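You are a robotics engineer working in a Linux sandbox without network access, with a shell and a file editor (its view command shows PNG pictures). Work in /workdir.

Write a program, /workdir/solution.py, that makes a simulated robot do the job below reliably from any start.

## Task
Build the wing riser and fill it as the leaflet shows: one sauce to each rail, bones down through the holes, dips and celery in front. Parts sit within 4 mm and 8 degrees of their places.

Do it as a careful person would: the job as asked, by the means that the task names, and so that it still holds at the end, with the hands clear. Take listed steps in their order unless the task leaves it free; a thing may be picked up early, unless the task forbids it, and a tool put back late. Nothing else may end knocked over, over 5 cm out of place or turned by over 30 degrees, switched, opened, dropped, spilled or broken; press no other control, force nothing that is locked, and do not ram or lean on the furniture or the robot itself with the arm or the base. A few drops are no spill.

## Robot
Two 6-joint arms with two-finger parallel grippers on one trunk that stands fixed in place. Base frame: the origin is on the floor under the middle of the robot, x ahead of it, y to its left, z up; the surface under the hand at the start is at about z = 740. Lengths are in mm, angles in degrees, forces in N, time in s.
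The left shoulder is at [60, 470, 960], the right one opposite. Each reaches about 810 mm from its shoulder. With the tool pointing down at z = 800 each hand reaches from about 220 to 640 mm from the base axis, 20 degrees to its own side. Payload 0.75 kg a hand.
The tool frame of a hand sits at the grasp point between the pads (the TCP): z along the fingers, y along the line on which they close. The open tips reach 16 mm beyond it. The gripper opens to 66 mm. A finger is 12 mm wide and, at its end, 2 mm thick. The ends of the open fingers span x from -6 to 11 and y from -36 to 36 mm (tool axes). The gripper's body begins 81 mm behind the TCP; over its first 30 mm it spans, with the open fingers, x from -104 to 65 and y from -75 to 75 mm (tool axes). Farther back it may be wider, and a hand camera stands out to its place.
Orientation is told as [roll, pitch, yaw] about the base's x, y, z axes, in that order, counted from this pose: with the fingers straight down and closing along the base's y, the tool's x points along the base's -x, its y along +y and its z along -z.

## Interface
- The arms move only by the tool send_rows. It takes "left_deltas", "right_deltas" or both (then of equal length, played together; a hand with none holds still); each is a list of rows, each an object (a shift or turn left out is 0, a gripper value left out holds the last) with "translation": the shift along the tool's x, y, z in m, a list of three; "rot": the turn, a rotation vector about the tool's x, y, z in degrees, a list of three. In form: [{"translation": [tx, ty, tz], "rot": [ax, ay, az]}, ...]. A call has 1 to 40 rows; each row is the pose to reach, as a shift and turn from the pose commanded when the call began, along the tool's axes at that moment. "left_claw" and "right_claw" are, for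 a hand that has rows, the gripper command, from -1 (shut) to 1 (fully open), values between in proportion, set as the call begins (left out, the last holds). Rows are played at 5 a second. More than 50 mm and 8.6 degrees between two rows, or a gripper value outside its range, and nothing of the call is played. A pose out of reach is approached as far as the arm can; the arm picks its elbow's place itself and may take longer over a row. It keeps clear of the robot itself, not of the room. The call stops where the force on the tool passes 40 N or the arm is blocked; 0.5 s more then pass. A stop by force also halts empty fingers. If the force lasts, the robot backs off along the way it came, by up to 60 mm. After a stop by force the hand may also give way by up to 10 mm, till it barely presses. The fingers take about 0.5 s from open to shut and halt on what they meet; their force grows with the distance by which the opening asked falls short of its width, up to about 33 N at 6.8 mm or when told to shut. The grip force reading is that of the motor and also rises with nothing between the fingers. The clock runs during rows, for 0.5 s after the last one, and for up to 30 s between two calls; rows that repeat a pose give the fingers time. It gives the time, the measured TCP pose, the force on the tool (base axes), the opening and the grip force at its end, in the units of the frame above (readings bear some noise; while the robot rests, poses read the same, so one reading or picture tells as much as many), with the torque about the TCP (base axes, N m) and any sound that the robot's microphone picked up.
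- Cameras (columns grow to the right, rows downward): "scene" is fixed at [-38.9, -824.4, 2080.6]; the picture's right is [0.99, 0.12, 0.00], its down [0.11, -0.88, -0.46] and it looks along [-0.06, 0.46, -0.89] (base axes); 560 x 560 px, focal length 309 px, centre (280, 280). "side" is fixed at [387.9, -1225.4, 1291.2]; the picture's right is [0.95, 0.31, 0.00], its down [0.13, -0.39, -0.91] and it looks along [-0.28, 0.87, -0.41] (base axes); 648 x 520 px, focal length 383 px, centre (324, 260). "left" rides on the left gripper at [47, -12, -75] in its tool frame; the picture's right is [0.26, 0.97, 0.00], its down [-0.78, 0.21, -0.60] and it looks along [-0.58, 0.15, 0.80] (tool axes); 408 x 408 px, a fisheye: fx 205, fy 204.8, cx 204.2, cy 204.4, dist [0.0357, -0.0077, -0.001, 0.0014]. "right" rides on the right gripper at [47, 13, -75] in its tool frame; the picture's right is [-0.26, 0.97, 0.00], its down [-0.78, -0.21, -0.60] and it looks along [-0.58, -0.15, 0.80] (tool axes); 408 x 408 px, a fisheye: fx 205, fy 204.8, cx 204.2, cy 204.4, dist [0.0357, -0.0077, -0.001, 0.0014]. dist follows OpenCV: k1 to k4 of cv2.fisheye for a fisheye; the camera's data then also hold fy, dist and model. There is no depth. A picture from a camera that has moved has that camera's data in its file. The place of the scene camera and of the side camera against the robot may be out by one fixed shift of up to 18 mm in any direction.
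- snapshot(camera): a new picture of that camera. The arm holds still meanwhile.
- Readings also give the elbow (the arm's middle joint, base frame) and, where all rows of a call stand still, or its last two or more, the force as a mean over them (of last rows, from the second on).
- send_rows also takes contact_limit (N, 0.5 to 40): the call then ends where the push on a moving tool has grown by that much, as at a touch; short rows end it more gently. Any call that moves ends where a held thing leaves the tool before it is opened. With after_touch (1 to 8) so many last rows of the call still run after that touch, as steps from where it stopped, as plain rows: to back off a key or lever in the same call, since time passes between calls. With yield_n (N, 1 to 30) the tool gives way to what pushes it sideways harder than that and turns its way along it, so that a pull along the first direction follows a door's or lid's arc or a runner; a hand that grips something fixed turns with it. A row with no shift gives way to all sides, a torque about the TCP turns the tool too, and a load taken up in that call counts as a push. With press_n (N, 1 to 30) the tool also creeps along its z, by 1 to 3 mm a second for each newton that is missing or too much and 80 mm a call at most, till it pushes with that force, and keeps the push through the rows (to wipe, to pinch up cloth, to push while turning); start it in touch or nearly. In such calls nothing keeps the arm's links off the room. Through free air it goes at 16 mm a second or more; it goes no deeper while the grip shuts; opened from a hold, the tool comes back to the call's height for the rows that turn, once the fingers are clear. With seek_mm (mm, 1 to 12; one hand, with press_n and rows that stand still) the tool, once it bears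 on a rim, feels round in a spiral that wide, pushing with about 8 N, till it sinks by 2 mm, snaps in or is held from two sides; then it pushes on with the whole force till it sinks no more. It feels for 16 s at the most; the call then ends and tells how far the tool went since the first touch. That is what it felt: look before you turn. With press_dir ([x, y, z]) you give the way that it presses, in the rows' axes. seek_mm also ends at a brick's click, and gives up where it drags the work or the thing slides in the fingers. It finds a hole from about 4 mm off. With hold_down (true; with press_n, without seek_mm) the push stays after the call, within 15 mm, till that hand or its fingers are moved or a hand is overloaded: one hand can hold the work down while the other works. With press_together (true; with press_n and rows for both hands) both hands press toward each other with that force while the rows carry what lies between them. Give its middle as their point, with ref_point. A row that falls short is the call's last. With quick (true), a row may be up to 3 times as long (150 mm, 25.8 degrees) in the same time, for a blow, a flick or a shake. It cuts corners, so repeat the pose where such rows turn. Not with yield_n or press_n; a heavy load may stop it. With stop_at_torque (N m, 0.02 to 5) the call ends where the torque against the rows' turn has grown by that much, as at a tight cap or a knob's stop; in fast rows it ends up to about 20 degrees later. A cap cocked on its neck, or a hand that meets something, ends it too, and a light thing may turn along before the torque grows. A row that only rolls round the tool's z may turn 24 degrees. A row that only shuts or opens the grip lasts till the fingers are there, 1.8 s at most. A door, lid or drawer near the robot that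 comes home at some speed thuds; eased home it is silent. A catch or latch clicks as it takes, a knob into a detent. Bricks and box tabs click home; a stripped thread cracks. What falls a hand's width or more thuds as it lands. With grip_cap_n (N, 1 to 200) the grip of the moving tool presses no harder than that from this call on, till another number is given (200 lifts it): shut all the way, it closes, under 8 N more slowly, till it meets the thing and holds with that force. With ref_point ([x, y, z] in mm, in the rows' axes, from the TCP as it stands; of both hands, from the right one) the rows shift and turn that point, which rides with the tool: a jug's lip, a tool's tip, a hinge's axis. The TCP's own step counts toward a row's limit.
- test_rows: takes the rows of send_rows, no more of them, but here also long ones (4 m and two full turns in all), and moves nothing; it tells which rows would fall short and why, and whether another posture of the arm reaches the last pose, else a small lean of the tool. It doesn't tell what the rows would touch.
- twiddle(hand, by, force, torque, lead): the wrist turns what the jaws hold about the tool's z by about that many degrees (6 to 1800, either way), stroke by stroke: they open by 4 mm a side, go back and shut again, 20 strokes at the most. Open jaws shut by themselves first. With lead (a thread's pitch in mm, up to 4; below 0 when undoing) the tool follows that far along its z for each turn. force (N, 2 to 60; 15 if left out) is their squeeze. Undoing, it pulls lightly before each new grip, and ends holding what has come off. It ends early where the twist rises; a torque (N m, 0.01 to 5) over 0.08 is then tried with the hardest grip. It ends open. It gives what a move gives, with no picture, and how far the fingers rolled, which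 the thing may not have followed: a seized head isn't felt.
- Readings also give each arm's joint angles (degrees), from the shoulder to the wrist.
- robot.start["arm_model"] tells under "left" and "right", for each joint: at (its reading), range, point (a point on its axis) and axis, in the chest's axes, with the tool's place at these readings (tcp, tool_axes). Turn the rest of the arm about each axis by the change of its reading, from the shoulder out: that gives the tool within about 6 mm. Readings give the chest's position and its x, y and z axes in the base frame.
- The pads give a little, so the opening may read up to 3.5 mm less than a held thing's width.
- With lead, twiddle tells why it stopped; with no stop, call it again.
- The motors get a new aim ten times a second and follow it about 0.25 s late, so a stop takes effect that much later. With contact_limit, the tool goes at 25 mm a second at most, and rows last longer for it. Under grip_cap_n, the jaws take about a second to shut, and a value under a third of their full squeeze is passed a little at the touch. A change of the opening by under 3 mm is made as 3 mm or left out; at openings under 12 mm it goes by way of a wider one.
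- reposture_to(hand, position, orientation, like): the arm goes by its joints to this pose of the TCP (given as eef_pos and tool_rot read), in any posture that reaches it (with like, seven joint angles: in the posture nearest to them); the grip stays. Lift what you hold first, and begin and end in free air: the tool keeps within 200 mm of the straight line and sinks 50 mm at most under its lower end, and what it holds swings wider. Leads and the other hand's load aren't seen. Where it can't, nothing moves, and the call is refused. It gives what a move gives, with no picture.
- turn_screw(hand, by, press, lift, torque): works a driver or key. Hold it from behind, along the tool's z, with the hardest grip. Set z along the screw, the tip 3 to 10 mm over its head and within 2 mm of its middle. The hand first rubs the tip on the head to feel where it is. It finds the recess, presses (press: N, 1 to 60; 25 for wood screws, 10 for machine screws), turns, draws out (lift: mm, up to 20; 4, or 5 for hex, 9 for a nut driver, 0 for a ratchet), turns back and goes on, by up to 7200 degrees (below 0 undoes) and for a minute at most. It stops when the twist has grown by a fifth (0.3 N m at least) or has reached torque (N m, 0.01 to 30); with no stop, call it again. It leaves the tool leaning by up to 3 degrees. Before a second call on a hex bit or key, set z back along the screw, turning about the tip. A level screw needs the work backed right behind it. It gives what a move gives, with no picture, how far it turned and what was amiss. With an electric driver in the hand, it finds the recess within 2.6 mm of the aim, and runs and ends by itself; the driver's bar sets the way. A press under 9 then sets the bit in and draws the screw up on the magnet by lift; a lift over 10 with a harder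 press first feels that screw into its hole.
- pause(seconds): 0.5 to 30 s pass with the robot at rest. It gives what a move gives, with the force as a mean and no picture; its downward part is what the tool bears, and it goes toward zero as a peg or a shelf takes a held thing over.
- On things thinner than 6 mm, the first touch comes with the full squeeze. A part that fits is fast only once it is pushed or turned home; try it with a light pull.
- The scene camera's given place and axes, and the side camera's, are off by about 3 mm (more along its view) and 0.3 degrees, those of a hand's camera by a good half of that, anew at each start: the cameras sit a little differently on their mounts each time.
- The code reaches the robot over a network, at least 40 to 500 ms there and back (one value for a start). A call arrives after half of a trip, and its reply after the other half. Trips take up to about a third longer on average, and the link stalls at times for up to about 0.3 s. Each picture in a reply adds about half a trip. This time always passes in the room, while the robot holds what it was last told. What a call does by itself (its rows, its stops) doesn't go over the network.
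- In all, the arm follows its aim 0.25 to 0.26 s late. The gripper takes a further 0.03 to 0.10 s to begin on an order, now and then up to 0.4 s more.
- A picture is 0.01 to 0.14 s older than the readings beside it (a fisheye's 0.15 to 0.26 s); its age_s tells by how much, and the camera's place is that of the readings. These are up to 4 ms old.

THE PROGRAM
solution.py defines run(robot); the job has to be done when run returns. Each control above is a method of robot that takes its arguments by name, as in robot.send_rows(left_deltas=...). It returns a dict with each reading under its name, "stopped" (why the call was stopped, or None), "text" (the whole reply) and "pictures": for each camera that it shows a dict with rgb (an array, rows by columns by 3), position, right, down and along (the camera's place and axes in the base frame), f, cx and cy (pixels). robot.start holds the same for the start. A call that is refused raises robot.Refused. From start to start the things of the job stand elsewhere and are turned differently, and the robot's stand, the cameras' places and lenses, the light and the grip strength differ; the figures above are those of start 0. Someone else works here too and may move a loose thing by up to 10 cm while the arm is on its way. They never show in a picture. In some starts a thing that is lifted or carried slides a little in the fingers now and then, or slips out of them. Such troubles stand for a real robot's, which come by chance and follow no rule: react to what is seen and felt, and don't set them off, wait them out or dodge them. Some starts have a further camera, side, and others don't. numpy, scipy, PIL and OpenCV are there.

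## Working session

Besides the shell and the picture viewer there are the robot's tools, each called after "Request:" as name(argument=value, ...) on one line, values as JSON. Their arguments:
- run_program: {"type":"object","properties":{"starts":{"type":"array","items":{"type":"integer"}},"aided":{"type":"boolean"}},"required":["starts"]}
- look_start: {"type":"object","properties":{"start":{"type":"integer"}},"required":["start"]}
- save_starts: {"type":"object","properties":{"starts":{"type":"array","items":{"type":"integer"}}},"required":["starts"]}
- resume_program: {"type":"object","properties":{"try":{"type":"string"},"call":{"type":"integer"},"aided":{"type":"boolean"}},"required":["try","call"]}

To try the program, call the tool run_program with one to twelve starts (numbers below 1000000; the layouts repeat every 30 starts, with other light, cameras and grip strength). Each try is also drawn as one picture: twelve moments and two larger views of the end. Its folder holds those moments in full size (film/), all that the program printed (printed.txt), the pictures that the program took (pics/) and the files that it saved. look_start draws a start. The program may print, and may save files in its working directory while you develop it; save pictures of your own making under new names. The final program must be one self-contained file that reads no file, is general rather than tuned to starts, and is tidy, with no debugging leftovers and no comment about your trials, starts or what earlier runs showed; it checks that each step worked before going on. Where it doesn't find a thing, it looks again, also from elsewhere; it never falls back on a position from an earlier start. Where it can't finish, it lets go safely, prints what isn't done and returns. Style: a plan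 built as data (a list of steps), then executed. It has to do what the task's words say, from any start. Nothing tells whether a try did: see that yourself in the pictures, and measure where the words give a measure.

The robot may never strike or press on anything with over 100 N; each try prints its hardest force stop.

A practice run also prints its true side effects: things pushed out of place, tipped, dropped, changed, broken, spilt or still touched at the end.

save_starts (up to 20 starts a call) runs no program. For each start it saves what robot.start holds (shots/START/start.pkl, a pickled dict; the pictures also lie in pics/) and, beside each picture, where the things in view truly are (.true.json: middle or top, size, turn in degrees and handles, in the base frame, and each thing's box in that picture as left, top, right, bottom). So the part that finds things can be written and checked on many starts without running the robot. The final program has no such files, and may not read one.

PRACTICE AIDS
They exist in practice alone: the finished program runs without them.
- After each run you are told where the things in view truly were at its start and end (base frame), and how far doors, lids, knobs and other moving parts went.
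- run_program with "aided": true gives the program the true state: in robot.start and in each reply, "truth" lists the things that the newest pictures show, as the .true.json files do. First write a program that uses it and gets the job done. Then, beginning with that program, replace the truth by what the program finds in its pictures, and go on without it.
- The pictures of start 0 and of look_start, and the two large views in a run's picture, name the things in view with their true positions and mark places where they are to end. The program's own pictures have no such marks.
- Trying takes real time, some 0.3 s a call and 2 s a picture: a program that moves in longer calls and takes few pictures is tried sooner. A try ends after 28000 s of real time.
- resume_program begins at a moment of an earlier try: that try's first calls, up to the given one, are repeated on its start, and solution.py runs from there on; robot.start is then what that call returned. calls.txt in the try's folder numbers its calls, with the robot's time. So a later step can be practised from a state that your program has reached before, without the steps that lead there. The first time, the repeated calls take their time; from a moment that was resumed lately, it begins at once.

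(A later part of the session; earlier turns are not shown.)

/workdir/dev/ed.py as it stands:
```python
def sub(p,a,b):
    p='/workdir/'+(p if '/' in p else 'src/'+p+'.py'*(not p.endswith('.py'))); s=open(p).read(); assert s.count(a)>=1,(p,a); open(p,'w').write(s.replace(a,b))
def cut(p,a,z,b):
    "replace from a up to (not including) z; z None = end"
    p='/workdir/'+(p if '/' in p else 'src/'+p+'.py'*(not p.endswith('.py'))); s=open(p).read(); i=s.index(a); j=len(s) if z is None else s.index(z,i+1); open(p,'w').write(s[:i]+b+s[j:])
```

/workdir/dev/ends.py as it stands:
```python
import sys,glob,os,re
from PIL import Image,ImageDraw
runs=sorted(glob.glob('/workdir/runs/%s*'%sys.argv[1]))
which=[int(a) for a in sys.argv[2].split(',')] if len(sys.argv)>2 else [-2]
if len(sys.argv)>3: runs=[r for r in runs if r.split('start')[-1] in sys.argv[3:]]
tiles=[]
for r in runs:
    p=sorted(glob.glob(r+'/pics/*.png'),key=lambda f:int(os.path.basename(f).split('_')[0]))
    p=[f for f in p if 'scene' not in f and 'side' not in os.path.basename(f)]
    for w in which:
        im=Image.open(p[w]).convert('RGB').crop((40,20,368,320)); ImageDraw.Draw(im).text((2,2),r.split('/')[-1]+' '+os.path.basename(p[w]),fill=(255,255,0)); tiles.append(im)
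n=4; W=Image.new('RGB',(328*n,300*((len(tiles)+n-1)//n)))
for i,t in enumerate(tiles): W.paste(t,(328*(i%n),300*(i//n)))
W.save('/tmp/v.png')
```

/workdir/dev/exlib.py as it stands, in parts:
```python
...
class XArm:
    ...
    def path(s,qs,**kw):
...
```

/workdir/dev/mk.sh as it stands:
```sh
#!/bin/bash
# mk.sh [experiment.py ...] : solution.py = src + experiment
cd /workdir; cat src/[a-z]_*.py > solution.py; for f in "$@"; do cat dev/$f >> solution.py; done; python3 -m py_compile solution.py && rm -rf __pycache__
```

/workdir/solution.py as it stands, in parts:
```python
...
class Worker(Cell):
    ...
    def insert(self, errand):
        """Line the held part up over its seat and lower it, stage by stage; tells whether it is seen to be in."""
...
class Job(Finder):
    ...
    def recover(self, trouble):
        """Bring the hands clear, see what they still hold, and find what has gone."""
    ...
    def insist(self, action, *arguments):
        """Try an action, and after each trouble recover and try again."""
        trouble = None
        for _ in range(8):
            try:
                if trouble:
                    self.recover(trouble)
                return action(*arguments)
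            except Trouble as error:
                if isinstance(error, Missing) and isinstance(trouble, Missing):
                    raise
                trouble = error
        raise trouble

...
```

View /tmp/v.png

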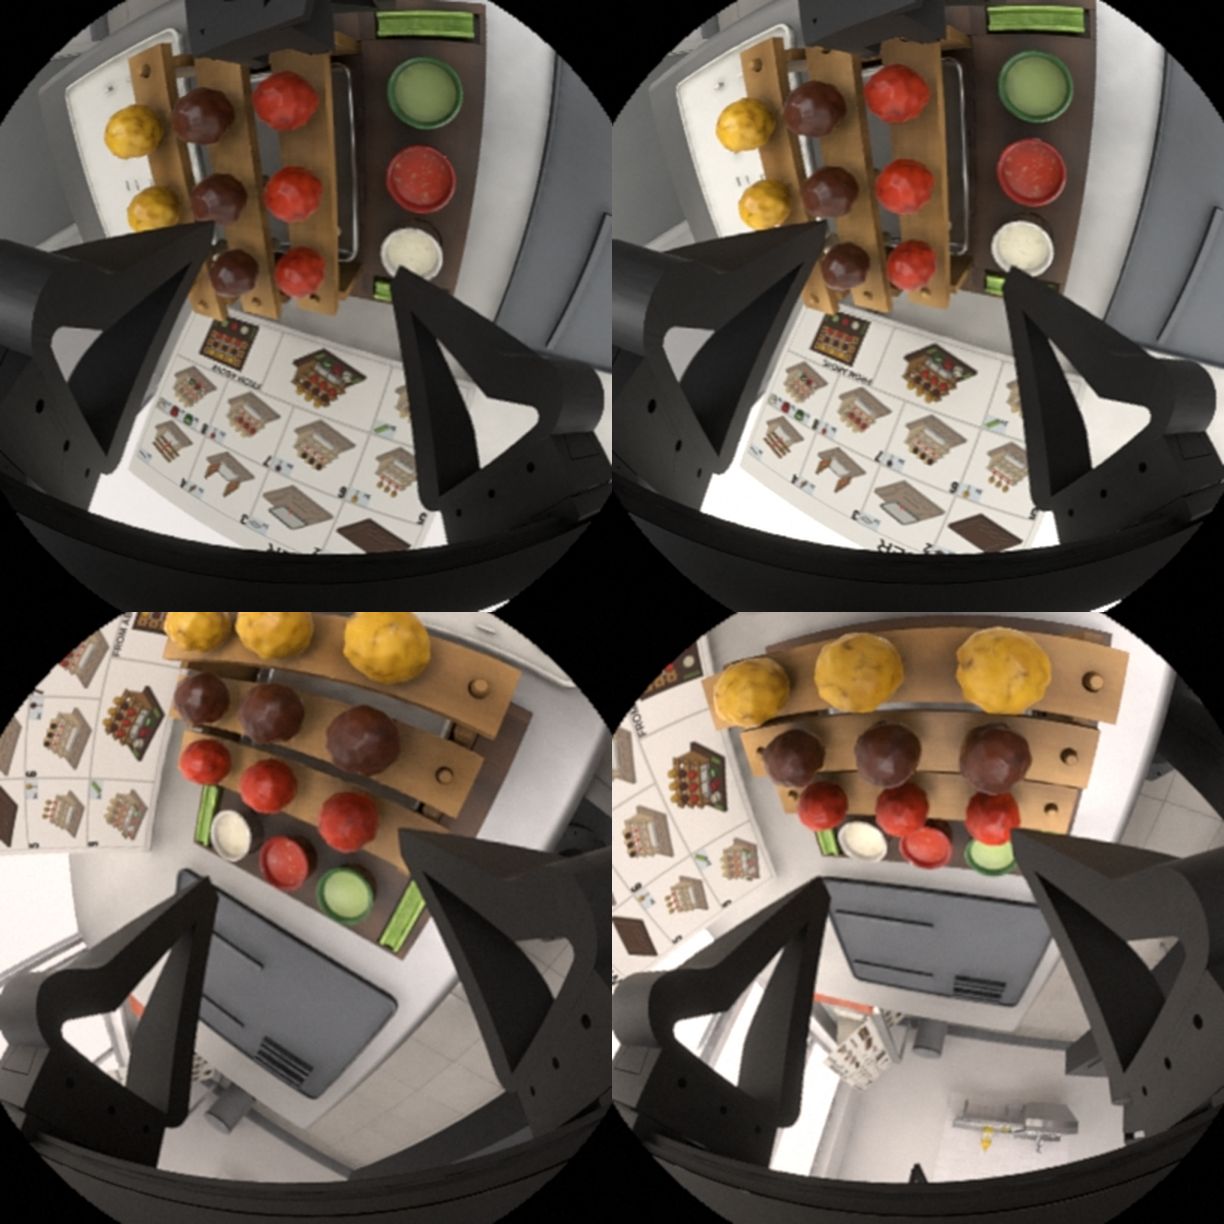

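```bash
cd /workdir && python3 - <<'E'
import sys; sys.path.insert(0,'dev')
from ed import *
sub('k_job','''                if trouble:
                    self.recover(trouble)''','''                if trouble:
                    print(f"Trying again: {trouble}.")
                    self.recover(trouble)''')
E
dev/mk.sh && diff /tmp/final_041.py solution.py
```

```text
2529a2530
>                     print(f"Trying again: {trouble}.")
```

Request:
run_program(starts=[342,343,344,345,346,347,348,349,350,351,352,359])

```text
start 342: the program ran to its end; ended at 1567 s after 1302 calls; force stops 0; side effects: none; picture: runs/042_start342/film.png
truly, at the start (base frame, mm): wing riser board middle [558.0, 57.0, 752.0], turned -92.0 degrees; drip pan middle [465.0, 328.0, 752.0], turned -93.0 degrees; stepped side middle [477.0, 486.0, 802.0], turned -93.0 degrees; stepped side middle [475.0, 442.0, 802.0], turned -93.0 degrees; wing rail middle [572.0, 369.0, 757.0], turned -93.0 degrees; buffalo chicken lollipop middle [545.0, -217.0, 760.0], turned -89.0 degrees; buffalo chicken lollipop middle [646.0, -275.0, 760.0], turned -89.0 degrees; buffalo chicken lollipop middle [443.0, -160.0, 760.0], turned -89.0 degrees; wing rail middle [628.0, 367.0, 757.0], turned -93.0 degrees; barbecue chicken lollipop middle [643.0, -155.0, 760.0], turned -89.0 degrees; barbecue chicken lollipop middle [445.0, -219.0, 760.0], turned -89.0 degrees; barbecue chicken lollipop middle [546.0, -277.0, 760.0], turned -89.0 degrees; wing rail middle [684.0, 364.0, 757.0], turned -93.0 degrees; lemon chicken lollipop middle [446.0, -279.0, 760.0], turned -89.0 degrees; lemon chicken lollipop middle [543.0, -157.0, 760.0], turned -89.0 degrees; lemon chicken lollipop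 middle [645.0, -214.0, 760.0], turned -89.0 degrees
truly, at the end (base frame, mm): wing riser board middle [559.0, 58.0, 752.0], turned -92.0 degrees; drip pan middle [599.0, 56.0, 768.0], turned 89.0 degrees; stepped side middle [602.0, 154.0, 806.0], turned -92.0 degrees; stepped side middle [595.0, -42.0, 806.0], turned -92.0 degrees; wing rail middle [554.0, 58.0, 815.0], turned -92.0 degrees; buffalo chicken lollipop middle [554.0, 59.0, 817.0], turned 139.0 degrees; buffalo chicken lollipop middle [557.0, 116.0, 817.0], turned 8.0 degrees; buffalo chicken lollipop middle [552.0, 1.0, 817.0], turned -88.0 degrees; wing rail middle [645.0, 54.0, 855.0], turned -92.0 degrees; barbecue chicken lollipop middle [601.0, 114.0, 837.0], turned 1.0 degrees; barbecue chicken lollipop middle [597.0, -3.0, 837.0], turned -73.0 degrees; barbecue chicken lollipop middle [600.0, 55.0, 837.0], turned 167.0 degrees; wing rail middle [600.0, 55.0, 835.0], turned -92.0 degrees; lemon chicken lollipop middle [644.0, -4.0, 857.0], turned -71.0 degrees; lemon chicken lollipop middle [646.0, 54.0, 857.0], turned 131.0 degrees; lemon chicken lollipop middle [647.0, 112.0, 857.0], turned 163.0 degrees
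The wing riser is built and filled.

start 343: the program ran to its end; ended at 610 s after 465 calls; force stops 0; side effects: none; picture: runs/042_start343/film.png
truly, at the start (base frame, mm): wing riser board middle [518.0, -22.0, 752.0], turned -88.0 degrees; drip pan middle [465.0, 268.0, 752.0], turned -90.0 degrees; stepped side middle [469.0, 427.0, 802.0], turned -90.0 degrees; stepped side middle [469.0, 383.0, 802.0], turned -90.0 degrees; wing rail middle [570.0, 315.0, 757.0], turned -90.0 degrees; buffalo chicken lollipop middle [540.0, -275.0, 760.0], turned -88.0 degrees; buffalo chicken lollipop middle [642.0, -332.0, 760.0], turned -88.0 degrees; buffalo chicken lollipop middle [438.0, -218.0, 760.0], turned -88.0 degrees; wing rail middle [626.0, 315.0, 757.0], turned -90.0 degrees; barbecue chicken lollipop middle [638.0, -212.0, 760.0], turned -88.0 degrees; barbecue chicken lollipop middle [440.0, -278.0, 760.0], turned -88.0 degrees; barbecue chicken lollipop middle [542.0, -335.0, 760.0], turned -88.0 degrees; wing rail middle [682.0, 315.0, 757.0], turned -90.0 degrees; lemon chicken lollipop middle [442.0, -337.0, 760.0], turned -88.0 degrees; lemon chicken lollipop middle [538.0, -215.0, 760.0], turned -88.0 degrees; lemon chicken lollipop middle [640.0, -272.0, 760.0], turned -88.0 degrees
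truly, at the end (base frame, mm): wing riser board middle [522.0, -19.0, 752.0], turned -87.0 degrees; drip pan middle [563.0, -18.0, 768.0], turned 93.0 degrees; stepped side middle [558.0, 81.0, 806.0], turned -87.0 degrees; stepped side middle [567.0, -115.0, 806.0], turned -87.0 degrees; wing rail middle [516.0, -20.0, 815.0], turned -87.0 degrees; buffalo chicken lollipop middle [537.0, -306.0, 760.0], turned -88.0 degrees; buffalo chicken lollipop middle [639.0, -363.0, 760.0], turned -88.0 degrees; buffalo chicken lollipop middle [435.0, -250.0, 760.0], turned -88.0 degrees; wing rail middle [608.0, -16.0, 855.0], turned -87.0 degrees; barbecue chicken lollipop middle [634.0, -243.0, 760.0], turned -88.0 degrees; barbecue chicken lollipop middle [437.0, -310.0, 760.0], turned -88.0 degrees; barbecue chicken lollipop middle [539.0, -366.0, 760.0], turned -88.0 degrees; wing rail middle [709.0, 324.0, 757.0], turned -92.0 degrees; lemon chicken lollipop middle [439.0, -370.0, 760.0], turned -88.0 degrees; lemon chicken lollipop middle [534.0, -246.0, 760.0], turned -88.0 degrees; lemon chicken lollipop middle [636.0, -303.0, 760.0], turned -88.0 degrees
Trying again: the left arm was stopped: stopped in row 5 (left hand): the held thing left the tool; the commanded pose is now the measured one.
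Trying again: no hand can bring the rail to its place.
Trying again: no hand can bring the rail to its place.
Trying again: no hand can bring the rail to its place.
Trying again: no hand can bring the rail to its place.
Trying again: no hand can bring the rail to its place.
Trying again: no hand can bring the rail to its place.
Stopped: no hand can bring the rail to its place.
Not done: rail, yellow lollipop, yellow lollipop, yellow lollipop, brown lollipop, brown lollipop, brown lollipop, red lollipop, red lollipop, red lollipop, pale cup, red cup, green cup, celery, celery.

start 344: the program ran to its end; ended at 1918 s after 1224 calls; force stops 0; side effects: none; picture: runs/042_start344/film.png
truly, at the start (base frame, mm): wing riser board middle [470.0, -48.0, 752.0], turned -88.0 degrees; drip pan middle [405.0, 222.0, 752.0], turned -91.0 degrees; stepped side middle [411.0, 381.0, 802.0], turned -91.0 degrees; stepped side middle [411.0, 337.0, 802.0], turned -91.0 degrees; wing rail middle [511.0, 267.0, 757.0], turned -91.0 degrees; buffalo chicken lollipop middle [514.0, -319.0, 760.0], turned -92.0 degrees; buffalo chicken lollipop middle [612.0, -383.0, 760.0], turned -92.0 degrees; buffalo chicken lollipop middle [417.0, -256.0, 760.0], turned -92.0 degrees; wing rail middle [567.0, 267.0, 757.0], turned -91.0 degrees; barbecue chicken lollipop middle [617.0, -264.0, 760.0], turned -92.0 degrees; barbecue chicken lollipop middle [414.0, -315.0, 760.0], turned -92.0 degrees; barbecue chicken lollipop middle [512.0, -379.0, 760.0], turned -92.0 degrees; wing rail middle [623.0, 266.0, 757.0], turned -91.0 degrees; lemon chicken lollipop middle [412.0, -375.0, 760.0], turned -92.0 degrees; lemon chicken lollipop middle [517.0, -259.0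, 760.0], turned -92.0 degrees; lemon chicken lollipop middle [614.0, -323.0, 760.0], turned -92.0 degrees
truly, at the end (base frame, mm): wing riser board middle [471.0, -48.0, 752.0], turned -88.0 degrees; drip pan middle [511.0, -46.0, 768.0], turned 93.0 degrees; stepped side middle [508.0, 52.0, 806.0], turned -88.0 degrees; stepped side middle [514.0, -144.0, 806.0], turned -88.0 degrees; wing rail middle [466.0, -48.0, 815.0], turned -88.0 degrees; buffalo chicken lollipop middle [466.0, -48.0, 817.0], turned -86.0 degrees; buffalo chicken lollipop middle [464.0, 10.0, 817.0], turned 166.0 degrees; buffalo chicken lollipop middle [468.0, -106.0, 817.0], turned -88.0 degrees; wing rail middle [512.0, -47.0, 835.0], turned -88.0 degrees; barbecue chicken lollipop middle [510.0, 11.0, 837.0], turned 144.0 degrees; barbecue chicken lollipop middle [514.0, -104.0, 837.0], turned -86.0 degrees; barbecue chicken lollipop middle [512.0, -46.0, 837.0], turned -88.0 degrees; wing rail middle [557.0, -46.0, 855.0], turned -88.0 degrees; lemon chicken lollipop middle [560.0, -103.0, 857.0], turned -86.0 degrees; lemon chicken lollipop middle [557.0, -46.0, 857.0], turned -87.0 degrees; lemon chicken lollipop middle [555.0, 12.0, 857.0], turned 108.0 degrees
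Trying again: the celery is not where it was.
The wing riser is built and filled.

start 345: the program ran to its end; ended at 1854 s after 1283 calls; force stops 0; side effects: none; picture: runs/042_start345/film.png
truly, at the start (base frame, mm): wing riser board middle [522.0, 117.0, 752.0], turned -89.0 degrees; drip pan middle [472.0, 367.0, 752.0], turned -89.0 degrees; stepped side middle [474.0, 526.0, 802.0], turned -89.0 degrees; stepped side middle [475.0, 482.0, 802.0], turned -89.0 degrees; wing rail middle [576.0, 415.0, 757.0], turned -89.0 degrees; buffalo chicken lollipop middle [557.0, -141.0, 760.0], turned -89.0 degrees; buffalo chicken lollipop middle [658.0, -199.0, 760.0], turned -89.0 degrees; buffalo chicken lollipop middle [456.0, -83.0, 760.0], turned -89.0 degrees; wing rail middle [632.0, 416.0, 757.0], turned -89.0 degrees; barbecue chicken lollipop middle [656.0, -79.0, 760.0], turned -89.0 degrees; barbecue chicken lollipop middle [457.0, -143.0, 760.0], turned -89.0 degrees; barbecue chicken lollipop middle [558.0, -201.0, 760.0], turned -89.0 degrees; wing rail middle [688.0, 417.0, 757.0], turned -89.0 degrees; lemon chicken lollipop middle [458.0, -203.0, 760.0], turned -89.0 degrees; lemon chicken lollipop middle [556.0, -81.0, 760.0], turned -89.0 degrees; lemon chicken lollipop middle [657.0, -139.0, 760.0], turned -89.0 degrees
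truly, at the end (base frame, mm): wing riser board middle [523.0, 117.0, 752.0], turned -89.0 degrees; drip pan middle [563.0, 119.0, 768.0], turned 92.0 degrees; stepped side middle [565.0, 20.0, 806.0], turned -88.0 degrees; stepped side middle [561.0, 216.0, 806.0], turned -89.0 degrees; wing rail middle [518.0, 117.0, 815.0], turned 91.0 degrees; buffalo chicken lollipop middle [518.0, 118.0, 817.0], turned -3.0 degrees; buffalo chicken lollipop middle [516.0, 175.0, 817.0], turned 8.0 degrees; buffalo chicken lollipop middle [519.0, 59.0, 817.0], turned -74.0 degrees; wing rail middle [564.0, 118.0, 835.0], turned -89.0 degrees; barbecue chicken lollipop middle [563.0, 176.0, 837.0], turned 140.0 degrees; barbecue chicken lollipop middle [566.0, 60.0, 837.0], turned -66.0 degrees; barbecue chicken lollipop middle [564.0, 118.0, 837.0], turned 140.0 degrees; wing rail middle [610.0, 119.0, 855.0], turned -89.0 degrees; lemon chicken lollipop middle [611.0, 61.0, 857.0], turned -38.0 degrees; lemon chicken lollipop middle [610.0, 118.0, 857.0], turned 132.0 degrees; lemon chicken lollipop middle [609.0, 176.0, 857.0], turned 117.0 degrees
The wing riser is built and filled.

start 346: the program ran to its end; ended at 2338 s after 1485 calls; force stops 0; side effects: none; picture: runs/042_start346/film.png
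truly, at the start (base frame, mm): wing riser board middle [532.0, 116.0, 752.0], turned -90.0 degrees; drip pan middle [468.0, 370.0, 752.0], turned -91.0 degrees; stepped side middle [475.0, 529.0, 802.0], turned -91.0 degrees; stepped side middle [474.0, 485.0, 802.0], turned -91.0 degrees; wing rail middle [574.0, 415.0, 757.0], turned -91.0 degrees; buffalo chicken lollipop middle [550.0, -149.0, 760.0], turned -94.0 degrees; buffalo chicken lollipop middle [646.0, -216.0, 760.0], turned -94.0 degrees; buffalo chicken lollipop middle [454.0, -83.0, 760.0], turned -94.0 degrees; wing rail middle [630.0, 414.0, 757.0], turned -91.0 degrees; barbecue chicken lollipop middle [654.0, -96.0, 760.0], turned -94.0 degrees; barbecue chicken lollipop middle [450.0, -142.0, 760.0], turned -94.0 degrees; barbecue chicken lollipop middle [546.0, -209.0, 760.0], turned -94.0 degrees; wing rail middle [686.0, 413.0, 757.0], turned -91.0 degrees; lemon chicken lollipop middle [446.0, -202.0, 760.0], turned -94.0 degrees; lemon chicken lollipop middle [554.0, -89.0, 760.0], turned -94.0 degrees; lemon chicken lollipop middle [650.0, -156.0, 760.0], turned -94.0 degrees
truly, at the end (base frame, mm): wing riser board middle [534.0, 113.0, 752.0], turned -90.0 degrees; drip pan middle [574.0, 112.0, 768.0], turned 91.0 degrees; stepped side middle [575.0, 15.0, 806.0], turned -90.0 degrees; stepped side middle [574.0, 211.0, 806.0], turned -89.0 degrees; wing rail middle [529.0, 111.0, 815.0], turned 90.0 degrees; buffalo chicken lollipop middle [529.0, 111.0, 817.0], turned -2.0 degrees; buffalo chicken lollipop middle [528.0, 169.0, 817.0], turned -15.0 degrees; buffalo chicken lollipop middle [529.0, 53.0, 817.0], turned -85.0 degrees; wing rail middle [574.0, 113.0, 835.0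], turned -89.0 degrees; barbecue chicken lollipop middle [573.0, 171.0, 837.0], turned 135.0 degrees; barbecue chicken lollipop middle [575.0, 55.0, 837.0], turned -53.0 degrees; barbecue chicken lollipop middle [574.0, 113.0, 837.0], turned 147.0 degrees; wing rail middle [621.0, 112.0, 855.0], turned -90.0 degrees; lemon chicken lollipop middle [622.0, 54.0, 857.0], turned -45.0 degrees; lemon chicken lollipop middle [620.0, 112.0, 857.0], turned 114.0 degrees; lemon chicken lollipop middle [621.0, 170.0, 857.0], turned 112.0 degrees
Trying again: the right arm was stopped: stopped in row 6 (right hand): the held thing left the tool; the commanded pose is now the measured one.
The wing riser is built and filled.

start 347: the program ran to its end; ended at 2169 s after 1457 calls; force stops 0; side effects: none; picture: runs/042_start347/film.png
truly, at the start (base frame, mm): wing riser board middle [554.0, 55.0, 752.0], turned -88.0 degrees; drip pan middle [465.0, 318.0, 752.0], turned -90.0 degrees; stepped side middle [469.0, 477.0, 802.0], turned -90.0 degrees; stepped side middle [469.0, 433.0, 802.0], turned -90.0 degrees; wing rail middle [570.0, 365.0, 757.0], turned -90.0 degrees; buffalo chicken lollipop middle [541.0, -195.0, 760.0], turned -90.0 degrees; buffalo chicken lollipop middle [642.0, -254.0, 760.0], turned -90.0 degrees; buffalo chicken lollipop middle [441.0, -136.0, 760.0], turned -90.0 degrees; wing rail middle [626.0, 365.0, 757.0], turned -90.0 degrees; barbecue chicken lollipop middle [641.0, -134.0, 760.0], turned -90.0 degrees; barbecue chicken lollipop middle [441.0, -195.0, 760.0], turned -90.0 degrees; barbecue chicken lollipop middle [542.0, -255.0, 760.0], turned -90.0 degrees; wing rail middle [682.0, 365.0, 757.0],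 turned -90.0 degrees; lemon chicken lollipop middle [442.0, -255.0, 760.0], turned -90.0 degrees; lemon chicken lollipop middle [541.0, -135.0, 760.0], turned -90.0 degrees; lemon chicken lollipop middle [641.0, -194.0, 760.0], turned -90.0 degrees
truly, at the end (base frame, mm): wing riser board middle [556.0, 55.0, 752.0], turned -88.0 degrees; drip pan middle [595.0, 56.0, 768.0], turned 92.0 degrees; stepped side middle [593.0, 155.0, 806.0], turned -88.0 degrees; stepped side middle [599.0, -41.0, 806.0], turned -88.0 degrees; wing rail middle [551.0, 56.0, 815.0], turned 92.0 degrees; buffalo chicken lollipop middle [551.0, 57.0, 817.0], turned -43.0 degrees; buffalo chicken lollipop middle [549.0, 114.0, 817.0], turned 176.0 degrees; buffalo chicken lollipop middle [553.0, -2.0, 817.0], turned -90.0 degrees; wing rail middle [643.0, 58.0, 855.0], turned -88.0 degrees; barbecue chicken lollipop middle [595.0, 115.0, 837.0], turned 139.0 degrees; barbecue chicken lollipop middle [599.0, 0.0, 837.0], turned -80.0 degrees; barbecue chicken lollipop middle [597.0, 57.0, 837.0], turned -16.0 degrees; wing rail middle [597.0, 57.0, 835.0], turned -88.0 degrees; lemon chicken lollipop middle [644.0, 0.0, 857.0], turned -24.0 degrees; lemon chicken lollipop middle [643.0, 58.0, 857.0], turned 165.0 degrees; lemon chicken lollipop middle [641.0, 116.0, 857.0], turned -12.0 degrees
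Trying again: the red lollipop is not where it was.
Trying again: no hand can bring the red lollipop to its place.
Trying again: the pale cup has swung in the fingers.
The wing riser is built and filled.

start 348: the program ran to its end; ended at 1558 s after 1210 calls; force stops 0; side effects: none; picture: runs/042_start348/film.png
truly, at the start (base frame, mm): wing riser board middle [493.0, -43.0, 752.0], turned -91.0 degrees; drip pan middle [415.0, 218.0, 752.0], turned -90.0 degrees; stepped side middle [419.0, 377.0, 802.0], turned -90.0 degrees; stepped side middle [419.0, 333.0, 802.0], turned -90.0 degrees; wing rail middle [520.0, 265.0, 757.0], turned -90.0 degrees; buffalo chicken lollipop middle [500.0, -304.0, 760.0], turned -88.0 degrees; buffalo chicken lollipop middle [602.0, -362.0, 760.0], turned -88.0 degrees; buffalo chicken lollipop middle [399.0, -247.0, 760.0], turned -88.0 degrees; wing rail middle [576.0, 265.0, 757.0], turned -90.0 degrees; barbecue chicken lollipop middle [599.0, -242.0, 760.0], turned -88.0 degrees; barbecue chicken lollipop middle [400.0, -307.0, 760.0], turned -88.0 degrees; barbecue chicken lollipop middle [502.0, -364.0, 760.0], turned -88.0 degrees; wing rail middle [632.0, 265.0, 757.0], turned -90.0 degrees; lemon chicken lollipop middle [402.0, -367.0, 760.0], turned -88.0 degrees; lemon chicken lollipop middle [499.0, -244.0, 760.0], turned -88.0 degrees; lemon chicken lollipop middle [600.0, -301.0, 760.0], turned -88.0 degrees
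truly, at the end (base frame, mm): wing riser board middle [493.0, -43.0, 752.0], turned -91.0 degrees; drip pan middle [532.0, -44.0, 768.0], turned 89.0 degrees; stepped side middle [536.0, 54.0, 806.0], turned -91.0 degrees; stepped side middle [531.0, -142.0, 806.0], turned -91.0 degrees; wing rail middle [488.0, -44.0, 815.0], turned -91.0 degrees; buffalo chicken lollipop middle [489.0, -44.0, 817.0], turned -85.0 degrees; buffalo chicken lollipop middle [490.0, 14.0, 817.0], turned 161.0 degrees; buffalo chicken lollipop middle [487.0, -101.0, 817.0], turned -90.0 degrees; wing rail middle [534.0, -45.0, 835.0], turned -91.0 degrees; barbecue chicken lollipop middle [536.0, 13.0, 837.0], turned 135.0 degrees; barbecue chicken lollipop middle [533.0, -103.0, 837.0], turned -89.0 degrees; barbecue chicken lollipop middle [534.0, -45.0, 837.0], turned -78.0 degrees; wing rail middle [580.0, -45.0, 855.0], turned -91.0 degrees; lemon chicken lollipop middle [578.0, -103.0, 857.0], turned -89.0 degrees; lemon chicken lollipop middle [580.0, -45.0, 857.0], turned -89.0 degrees; lemon chicken lollipop middle [581.0, 13.0, 857.0], turned -47.0 degrees
The wing riser is built and filled.

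start 349: the program ran to its end; ended at 1468 s after 1120 calls; force stops 0; side effects: none; picture: runs/042_start349/film.png
truly, at the start (base frame, mm): wing riser board middle [473.0, 46.0, 752.0], turned -89.0 degrees; drip pan middle [415.0, 318.0, 752.0], turned -90.0 degrees; stepped side middle [419.0, 477.0, 802.0], turned -90.0 degrees; stepped side middle [419.0, 433.0, 802.0], turned -90.0 degrees; wing rail middle [520.0, 365.0, 757.0], turned -90.0 degrees; buffalo chicken lollipop middle [493.0, -205.0, 760.0], turned -90.0 degrees; buffalo chicken lollipop middle [594.0, -264.0, 760.0], turned -90.0 degrees; buffalo chicken lollipop middle [393.0, -146.0, 760.0], turned -90.0 degrees; wing rail middle [576.0, 365.0, 757.0], turned -90.0 degrees; barbecue chicken lollipop middle [593.0, -144.0, 760.0], turned -90.0 degrees; barbecue chicken lollipop middle [393.0, -206.0, 760.0], turned -90.0 degrees; barbecue chicken lollipop middle [494.0, -265.0, 760.0], turned -90.0 degrees; wing rail middle [632.0, 365.0, 757.0], turned -90.0 degrees; lemon chicken lollipop middle [394.0, -266.0, 760.0], turned -90.0 degrees; lemon chicken lollipop middle [493.0, -145.0, 760.0], turned -90.0 degrees; lemon chicken lollipop middle [593.0, -204.0, 760.0], turned -90.0 degrees
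truly, at the end (base frame, mm): wing riser board middle [473.0, 46.0, 752.0], turned -90.0 degrees; drip pan middle [514.0, 46.0, 768.0], turned 91.0 degrees; stepped side middle [512.0, 145.0, 806.0], turned -90.0 degrees; stepped side middle [514.0, -51.0, 806.0], turned -90.0 degrees; wing rail middle [467.0, 46.0, 815.0], turned 91.0 degrees; buffalo chicken lollipop middle [467.0, 46.0, 817.0], turned -87.0 degrees; buffalo chicken lollipop middle [466.0, 104.0, 817.0], turned 172.0 degrees; buffalo chicken lollipop middle [467.0, -12.0, 817.0], turned -87.0 degrees; wing rail middle [514.0, 46.0, 835.0], turned -90.0 degrees; barbecue chicken lollipop middle [514.0, 104.0, 837.0], turned -7.0 degrees; barbecue chicken lollipop middle [514.0, -12.0, 837.0], turned -89.0 degrees; barbecue chicken lollipop middle [514.0, 46.0, 837.0], turned -89.0 degrees; wing rail middle [560.0, 47.0, 855.0], turned -90.0 degrees; lemon chicken lollipop middle [560.0, -11.0, 857.0], turned -87.0 degrees; lemon chicken lollipop middle [560.0, 46.0, 857.0], turned -93.0 degrees; lemon chicken lollipop middle [559.0, 104.0, 857.0], turned 103.0 degrees
The wing riser is built and filled.

start 350: the program ran to its end; ended at 2151 s after 1221 calls; force stops 0; side effects: none; picture: runs/042_start350/film.png
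truly, at the start (base frame, mm): wing riser board middle [492.0, -11.0, 752.0], turned -93.0 degrees; drip pan middle [415.0, 268.0, 752.0], turned -90.0 degrees; stepped side middle [419.0, 427.0, 802.0], turned -90.0 degrees; stepped side middle [419.0, 383.0, 802.0], turned -90.0 degrees; wing rail middle [520.0, 315.0, 757.0], turned -90.0 degrees; buffalo chicken lollipop middle [497.0, -283.0, 760.0], turned -89.0 degrees; buffalo chicken lollipop middle [598.0, -341.0, 760.0], turned -89.0 degrees; buffalo chicken lollipop middle [397.0, -224.0, 760.0], turned -89.0 degrees; wing rail middle [576.0, 315.0, 757.0], turned -90.0 degrees; barbecue chicken lollipop middle [596.0, -221.0, 760.0], turned -89.0 degrees; barbecue chicken lollipop middle [397.0, -284.0, 760.0], turned -89.0 degrees; barbecue chicken lollipop middle [498.0, -342.0, 760.0], turned -89.0 degrees; wing rail middle [632.0, 315.0, 757.0], turned -90.0 degrees; lemon chicken lollipop middle [398.0, -344.0, 760.0], turned -89.0 degrees; lemon chicken lollipop middle [496.0, -223.0, 760.0], turned -89.0 degrees; lemon chicken lollipop middle [597.0, -281.0, 760.0], turned -89.0 degrees
truly, at the end (base frame, mm): wing riser board middle [493.0, -10.0, 752.0], turned -92.0 degrees; drip pan middle [532.0, -12.0, 768.0], turned 87.0 degrees; stepped side middle [538.0, 86.0, 806.0], turned -92.0 degrees; stepped side middle [529.0, -110.0, 806.0], turned -93.0 degrees; wing rail middle [488.0, -10.0, 815.0], turned -92.0 degrees; buffalo chicken lollipop middle [489.0, -10.0, 817.0], turned -89.0 degrees; buffalo chicken lollipop middle [490.0, 49.0, 817.0], turned -34.0 degrees; buffalo chicken lollipop middle [486.0, -68.0, 817.0], turned -92.0 degrees; wing rail middle [534.0, -11.0,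 835.0], turned -93.0 degrees; barbecue chicken lollipop middle [537.0, 46.0, 837.0], turned 137.0 degrees; barbecue chicken lollipop middle [532.0, -69.0, 837.0], turned -92.0 degrees; barbecue chicken lollipop middle [535.0, -11.0, 837.0], turned -91.0 degrees; wing rail middle [580.0, -15.0, 855.0], turned -93.0 degrees; lemon chicken lollipop middle [577.0, -73.0, 857.0], turned -92.0 degrees; lemon chicken lollipop middle [580.0, -15.0, 857.0], turned -94.0 degrees; lemon chicken lollipop middle [583.0, 43.0, 857.0], turned 114.0 degrees
Trying again: the celery is not where it was.
Trying again: the celery doesn't sit in its place.
The wing riser is built and filled.

start 351: the program ran to its end; ended at 1510 s after 1194 calls; force stops 0; side effects: none; picture: runs/042_start351/film.png
truly, at the start (base frame, mm): wing riser board middle [452.0, 58.0, 752.0], turned -89.0 degrees; drip pan middle [365.0, 318.0, 752.0], turned -90.0 degrees; stepped side middle [369.0, 477.0, 802.0], turned -90.0 degrees; stepped side middle [369.0, 433.0, 802.0], turned -90.0 degrees; wing rail middle [470.0, 365.0, 757.0], turned -90.0 degrees; buffalo chicken lollipop middle [460.0, -199.0, 760.0], turned -88.0 degrees; buffalo chicken lollipop middle [563.0, -255.0, 760.0], turned -88.0 degrees; buffalo chicken lollipop middle [358.0, -143.0, 760.0], turned -88.0 degrees; wing rail middle [526.0, 365.0, 757.0], turned -90.0 degrees; barbecue chicken lollipop middle [557.0, -135.0, 760.0], turned -88.0 degrees; barbecue chicken lollipop middle [360.0, -203.0, 760.0], turned -88.0 degrees; barbecue chicken lollipop middle [463.0, -258.0, 760.0], turned -88.0 degrees; wing rail middle [582.0, 365.0, 757.0], turned -90.0 degrees; lemon chicken lollipop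 middle [363.0, -263.0, 760.0], turned -88.0 degrees; lemon chicken lollipop middle [457.0, -139.0, 760.0], turned -88.0 degrees; lemon chicken lollipop middle [560.0, -194.0, 760.0], turned -88.0 degrees
truly, at the end (base frame, mm): wing riser board middle [454.0, 61.0, 752.0], turned -89.0 degrees; drip pan middle [494.0, 63.0, 768.0], turned 92.0 degrees; stepped side middle [497.0, -36.0, 806.0], turned -89.0 degrees; stepped side middle [492.0, 160.0, 806.0], turned -89.0 degrees; wing rail middle [449.0, 61.0, 815.0], turned -89.0 degrees; buffalo chicken lollipop middle [449.0, 61.0, 817.0], turned -87.0 degrees; buffalo chicken lollipop middle [448.0, 118.0, 817.0], turned -17.0 degrees; buffalo chicken lollipop middle [450.0, 3.0, 817.0], turned -88.0 degrees; wing rail middle [495.0, 62.0, 835.0], turned 91.0 degrees; barbecue chicken lollipop middle [494.0, 121.0, 837.0], turned -5.0 degrees; barbecue chicken lollipop middle [497.0, 4.0, 837.0], turned -87.0 degrees; barbecue chicken lollipop middle [495.0, 62.0, 837.0], turned -78.0 degrees; wing rail middle [540.0, 64.0, 855.0], turned 91.0 degrees; lemon chicken lollipop middle [541.0, 6.0, 857.0], turned -87.0 degrees; lemon chicken lollipop middle [539.0, 64.0, 857.0], turned -92.0 degrees; lemon chicken lollipop middle [539.0, 122.0, 857.0], turned 83.0 degrees
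The wing riser is built and filled.

start 352: the program ran to its end; ended at 1505 s after 1299 calls; force stops 0; side effects: none; picture: runs/042_start352/film.png
truly, at the start (base frame, mm): wing riser board middle [506.0, -52.0, 752.0], turned -93.0 degrees; drip pan middle [415.0, 218.0, 752.0], turned -90.0 degrees; stepped side middle [419.0, 377.0, 802.0], turned -90.0 degrees; stepped side middle [419.0, 333.0, 802.0], turned -90.0 degrees; wing rail middle [520.0, 265.0, 757.0], turned -90.0 degrees; buffalo chicken lollipop middle [508.0, -305.0, 760.0], turned -90.0 degrees; buffalo chicken lollipop middle [608.0, -365.0, 760.0], turned -90.0 degrees; buffalo chicken lollipop middle [408.0, -245.0, 760.0], turned -90.0 degrees; wing rail middle [576.0, 265.0, 757.0], turned -90.0 degrees; barbecue chicken lollipop middle [608.0, -245.0, 760.0], turned -90.0 degrees; barbecue chicken lollipop middle [408.0, -305.0, 760.0], turned -90.0 degrees; barbecue chicken lollipop middle [508.0, -365.0, 760.0], turned -90.0 degrees; wing rail middle [632.0, 265.0, 757.0], turned -90.0 degrees; lemon chicken lollipop middle [408.0, -365.0, 760.0], turned -90.0 degrees; lemon chicken lollipop middle [508.0, -245.0, 760.0], turned -90.0 degrees; lemon chicken lollipop middle [608.0, -305.0, 760.0], turned -90.0 degrees
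truly, at the end (base frame, mm): wing riser board middle [507.0, -53.0, 752.0], turned -93.0 degrees; drip pan middle [547.0, -56.0, 768.0], turned 87.0 degrees; stepped side middle [541.0, -152.0, 806.0], turned -93.0 degrees; stepped side middle [553.0, 43.0, 806.0], turned -93.0 degrees; wing rail middle [502.0, -52.0, 815.0], turned -93.0 degrees; buffalo chicken lollipop middle [502.0, -52.0, 817.0], turned -91.0 degrees; buffalo chicken lollipop middle [506.0, 6.0, 817.0], turned 167.0 degrees; buffalo chicken lollipop middle [498.0, -110.0, 817.0], turned -92.0 degrees; wing rail middle [548.0, -55.0, 835.0], turned -93.0 degrees; barbecue chicken lollipop middle [552.0, 2.0, 837.0], turned 135.0 degrees; barbecue chicken lollipop middle [545.0, -114.0, 837.0], turned -94.0 degrees; barbecue chicken lollipop middle [548.0, -55.0, 837.0], turned -93.0 degrees; wing rail middle [593.0, -57.0, 855.0], turned -93.0 degrees; lemon chicken lollipop middle [590.0, -115.0, 857.0], turned -92.0 degrees; lemon chicken lollipop middle [594.0, -57.0, 857.0], turned -94.0 degrees; lemon chicken lollipop middle [597.0, 0.0, 857.0], turned 148.0 degrees
Trying again: the left arm was stopped: stopped in row 4 (left hand): the held thing left the tool; the commanded pose is now the measured one.
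Trying again: the pale cup is not where it was.
The wing riser is built and filled.

start 359: the program ran to its end; ended at 1549 s after 1278 calls; force stops 0; side effects: none; picture: runs/042_start359/film.png
truly, at the start (base frame, mm): wing riser board middle [547.0, 54.0, 752.0], turned -88.0 degrees; drip pan middle [465.0, 318.0, 752.0], turned -90.0 degrees; stepped side middle [469.0, 477.0, 802.0], turned -90.0 degrees; stepped side middle [469.0, 433.0, 802.0], turned -90.0 degrees; wing rail middle [570.0, 365.0, 757.0], turned -90.0 degrees; buffalo chicken lollipop middle [548.0, -208.0, 760.0], turned -88.0 degrees; buffalo chicken lollipop middle [650.0, -265.0, 760.0], turned -88.0 degrees; buffalo chicken lollipop middle [446.0, -151.0, 760.0], turned -88.0 degrees; wing rail middle [626.0, 365.0, 757.0], turned -90.0 degrees; barbecue chicken lollipop middle [646.0, -145.0, 760.0], turned -88.0 degrees; barbecue chicken lollipop middle [448.0, -211.0, 760.0], turned -88.0 degrees; barbecue chicken lollipop middle [550.0, -268.0, 760.0], turned -88.0 degrees; wing rail middle [682.0, 365.0, 757.0], turned -90.0 degrees; lemon chicken lollipop middle [450.0, -271.0, 760.0], turned -88.0 degrees; lemon chicken lollipop middle [546.0, -148.0, 760.0], turned -88.0 degrees; lemon chicken lollipop middle [648.0, -205.0, 760.0], turned -88.0 degrees
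truly, at the end (base frame, mm): wing riser board middle [549.0, 56.0, 752.0], turned -88.0 degrees; drip pan middle [588.0, 56.0, 768.0], turned 92.0 degrees; stepped side middle [586.0, 155.0, 806.0], turned -88.0 degrees; stepped side middle [592.0, -41.0, 806.0], turned -88.0 degrees; wing rail middle [544.0, 55.0, 815.0], turned 92.0 degrees; buffalo chicken lollipop middle [544.0, 56.0, 817.0], turned -77.0 degrees; buffalo chicken lollipop middle [543.0, 113.0, 817.0], turned -3.0 degrees; buffalo chicken lollipop middle [546.0, -3.0, 817.0], turned -86.0 degrees; wing rail middle [635.0, 58.0, 855.0], turned -88.0 degrees; barbecue chicken lollipop middle [588.0, 114.0, 837.0], turned -180.0 degrees; barbecue chicken lollipop middle [593.0, -1.0, 837.0], turned -79.0 degrees; barbecue chicken lollipop middle [590.0, 57.0, 837.0], turned -78.0 degrees; wing rail middle [590.0, 57.0, 835.0], turned -88.0 degrees; lemon chicken lollipop middle [637.0, 1.0, 857.0], turned -79.0 degrees; lemon chicken lollipop middle [635.0, 58.0, 857.0], turned 163.0 degrees; lemon chicken lollipop middle [634.0, 116.0, 857.0], turned -57.0 degrees
The wing riser is built and filled.
```

```bash
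cd /workdir && cp solution.py /tmp/final_042.py && python3 dev/ends.py 042 -1 && cp /tmp/v.png /tmp/v1.png && python3 dev/ends.py 042 -3; cat dev/load.py; tail -75 runs/042_start343/calls.txt | tr '\n' ';'
```

```text
import glob,os,pickle,sys
_src=''.join(open(f).read() for f in sorted(glob.glob('/workdir/src/[a-z]_*.py')))
open('/tmp/_all.py','w').write(_src)
exec(compile(_src,'/tmp/_all.py','exec'))
np.set_printoptions(precision=2,suppress=True,linewidth=170)
def save(im,f='/tmp/v.png'): cv2.imwrite(f,np.ascontiguousarray(im[...,::-1]))
def tile(ims,c):
    ims=list(ims)+[ims[0]*0]*(-len(ims)%c); return np.vstack([np.hstack(ims[i:i+c]) for i in range(0,len(ims),c)])
def read_tool(r,h): return pose(r[h+'_eef_pos'],Rotation.from_euler('xyz',r[h+'_tool_rot'],degrees=True).as_matrix()@FINGERS_DOWN)
def read_q(r,h): return solve(h,read_tool(r,h))
def cam_pose(p):
    U,_,V=np.linalg.svd(np.c_[p['right'],p['down'],p['along']]); return pose(p['position'],U@V)
def things(r):
    t=r['truth']; return t['things'] if isinstance(t,dict) else t
def overlay(pic,bodies,s=2,color=(0,255,0),im=None):
    if im is None:
        im=cv2.resize(pic.rgb,None,fx=s,fy=s,interpolation=cv2.INTER_CUBIC)
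        c,_=cv2.findContours(cv2.resize(pic.clear,None,fx=s,fy=s).astype(np.uint8),cv2.RETR_LIST,cv2.CHAIN_APPROX_NONE); cv2.drawContours(im,c,-1,(0,120,255),1)
    for i,(sh,M) in enumerate(bodies):
        o=Outline(pic,sh,M,bodies[:i]+bodies[i+1:],np.eye(6)*.01)
        if o.count>=6:
            for u in o.pixels: cv2.circle(im,tuple(np.round(((u+.5)*s-.5)*16).astype(int).tolist()),10 if s>1.5 else 4,color,-1,cv2.LINE_AA,4)
    return im
def new_world(st):
    return World({h:inverse(read_tool(st,h))@cam_pose(st['pictures'][h]) for h in SIDE},{h:read_q(st,h) for h in SIDE})
def greys(st): return {h:grey_point(st['pictures'][h]['rgb']) for h in SIDE}

def make_shape(k,c): return board_shape() if k=='board' else KINDS[k].shape(*([c] if c else []))
def restore(run,i=-1):
    S=pickle.load(open(sorted(glob.glob(f'/workdir/runs/{run}/states.pkl'))[-1],'rb'))[i]
    W=World(S['mounts'],S['joints']); W.errors=S['errors']; W.widths=S['widths']
    for k,c,p,l,st in S['things']: t=W.add(k,make_shape(k,c),c); t.local=l; t.step=Step(*st) if st else None
    for t,(k,c,p,l,st) in zip(W.things,S['things']): t.parent=W.things[p] if isinstance(p,int) else p
    for t,e in zip(W.things,S.get('extra',[])): t.views,t.grip,t.origin=e; t.grip=Grip(*t.grip[:4]) if isinstance(t.grip,tuple) else None
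    W.covariance=S['cov']
    for t,st in zip(W.things,S.get('states',[])): t.states=st
    job=Job.__new__(Job); job.world=W; job.back=S['back']; job.floor=TABLE; job.fixtures=list(zip([s for k in FIXTURES for s,_ in FIXTURES[k]],S.get('fixtures',[]))); job.board=[t for t in W.things if t.kind=='board'][0]; job.missing=[]; job.trays={}; job.front=S.get('front',300); job.todo=[Step(*s) for s in S['todo']]
    for k,c,st,h,o in S.get('missing',[]): t=Thing(k,make_shape(k,c),st,c); t.hunches=h; t.origin=o; job.missing.append(t)
    for t,m in zip(W.things,S.get('misses',[])): t.misses=m
    for t,m in zip(W.things,S.get('found',[])): t.found=m
    return job

def _add(W,k,sh,c=None): t=W.create(k,sh,c); W.things.append(t); return t
World.add=_add
391 510.4 s test_rows;392 512.0 s send_rows;393 512.1 s snapshot;394 513.5 s test_rows;395 516.2 s send_rows;396 519.7 s test_rows;397 522.3 s send_rows;398 522.4 s snapshot;399 522.8 s test_rows;400 525.1 s send_rows;401 525.2 s snapshot;402 525.6 s test_rows;403 528.2 s send_rows;404 528.4 s snapshot;405 528.8 s test_rows;406 530.4 s send_rows;407 530.5 s snapshot;408 532.0 s test_rows;409 534.8 s send_rows;410 538.3 s test_rows;411 540.9 s send_rows;412 541.1 s snapshot;413 541.5 s test_rows;414 543.7 s send_rows;415 543.8 s snapshot;416 544.2 s test_rows;417 546.9 s send_rows;418 547.0 s snapshot;419 547.4 s test_rows;420 549.0 s send_rows;421 549.2 s snapshot;422 550.8 s test_rows;423 553.5 s send_rows;424 557.3 s test_rows;425 560.0 s send_rows;426 560.1 s snapshot;427 560.5 s test_rows;428 562.7 s send_rows;429 562.9 s snapshot;430 563.3 s test_rows;431 565.9 s send_rows;432 566.0 s snapshot;433 566.4 s test_rows;434 568.1 s send_rows;435 568.2 s snapshot;436 569.9 s test_rows;437 572.5 s send_rows;438 576.7 s test_rows;439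 579.3 s send_rows;440 579.4 s snapshot;441 579.8 s test_rows;442 582.0 s send_rows;443 582.1 s snapshot;444 582.5 s test_rows;445 585.2 s send_rows;446 585.3 s snapshot;447 585.7 s test_rows;448 587.3 s send_rows;449 587.4 s snapshot;450 588.9 s test_rows;451 591.5 s send_rows;452 595.3 s test_rows;453 597.9 s send_rows;454 598.0 s snapshot;455 598.5 s test_rows;456 600.7 s send_rows;457 600.8 s snapshot;458 601.3 s test_rows;459 603.7 s send_rows;460 603.8 s snapshot;461 604.3 s test_rows;462 605.9 s send_rows;463 606.0 s snapshot;464 607.6 s test_rows;465 610.2 s send_rows;
```

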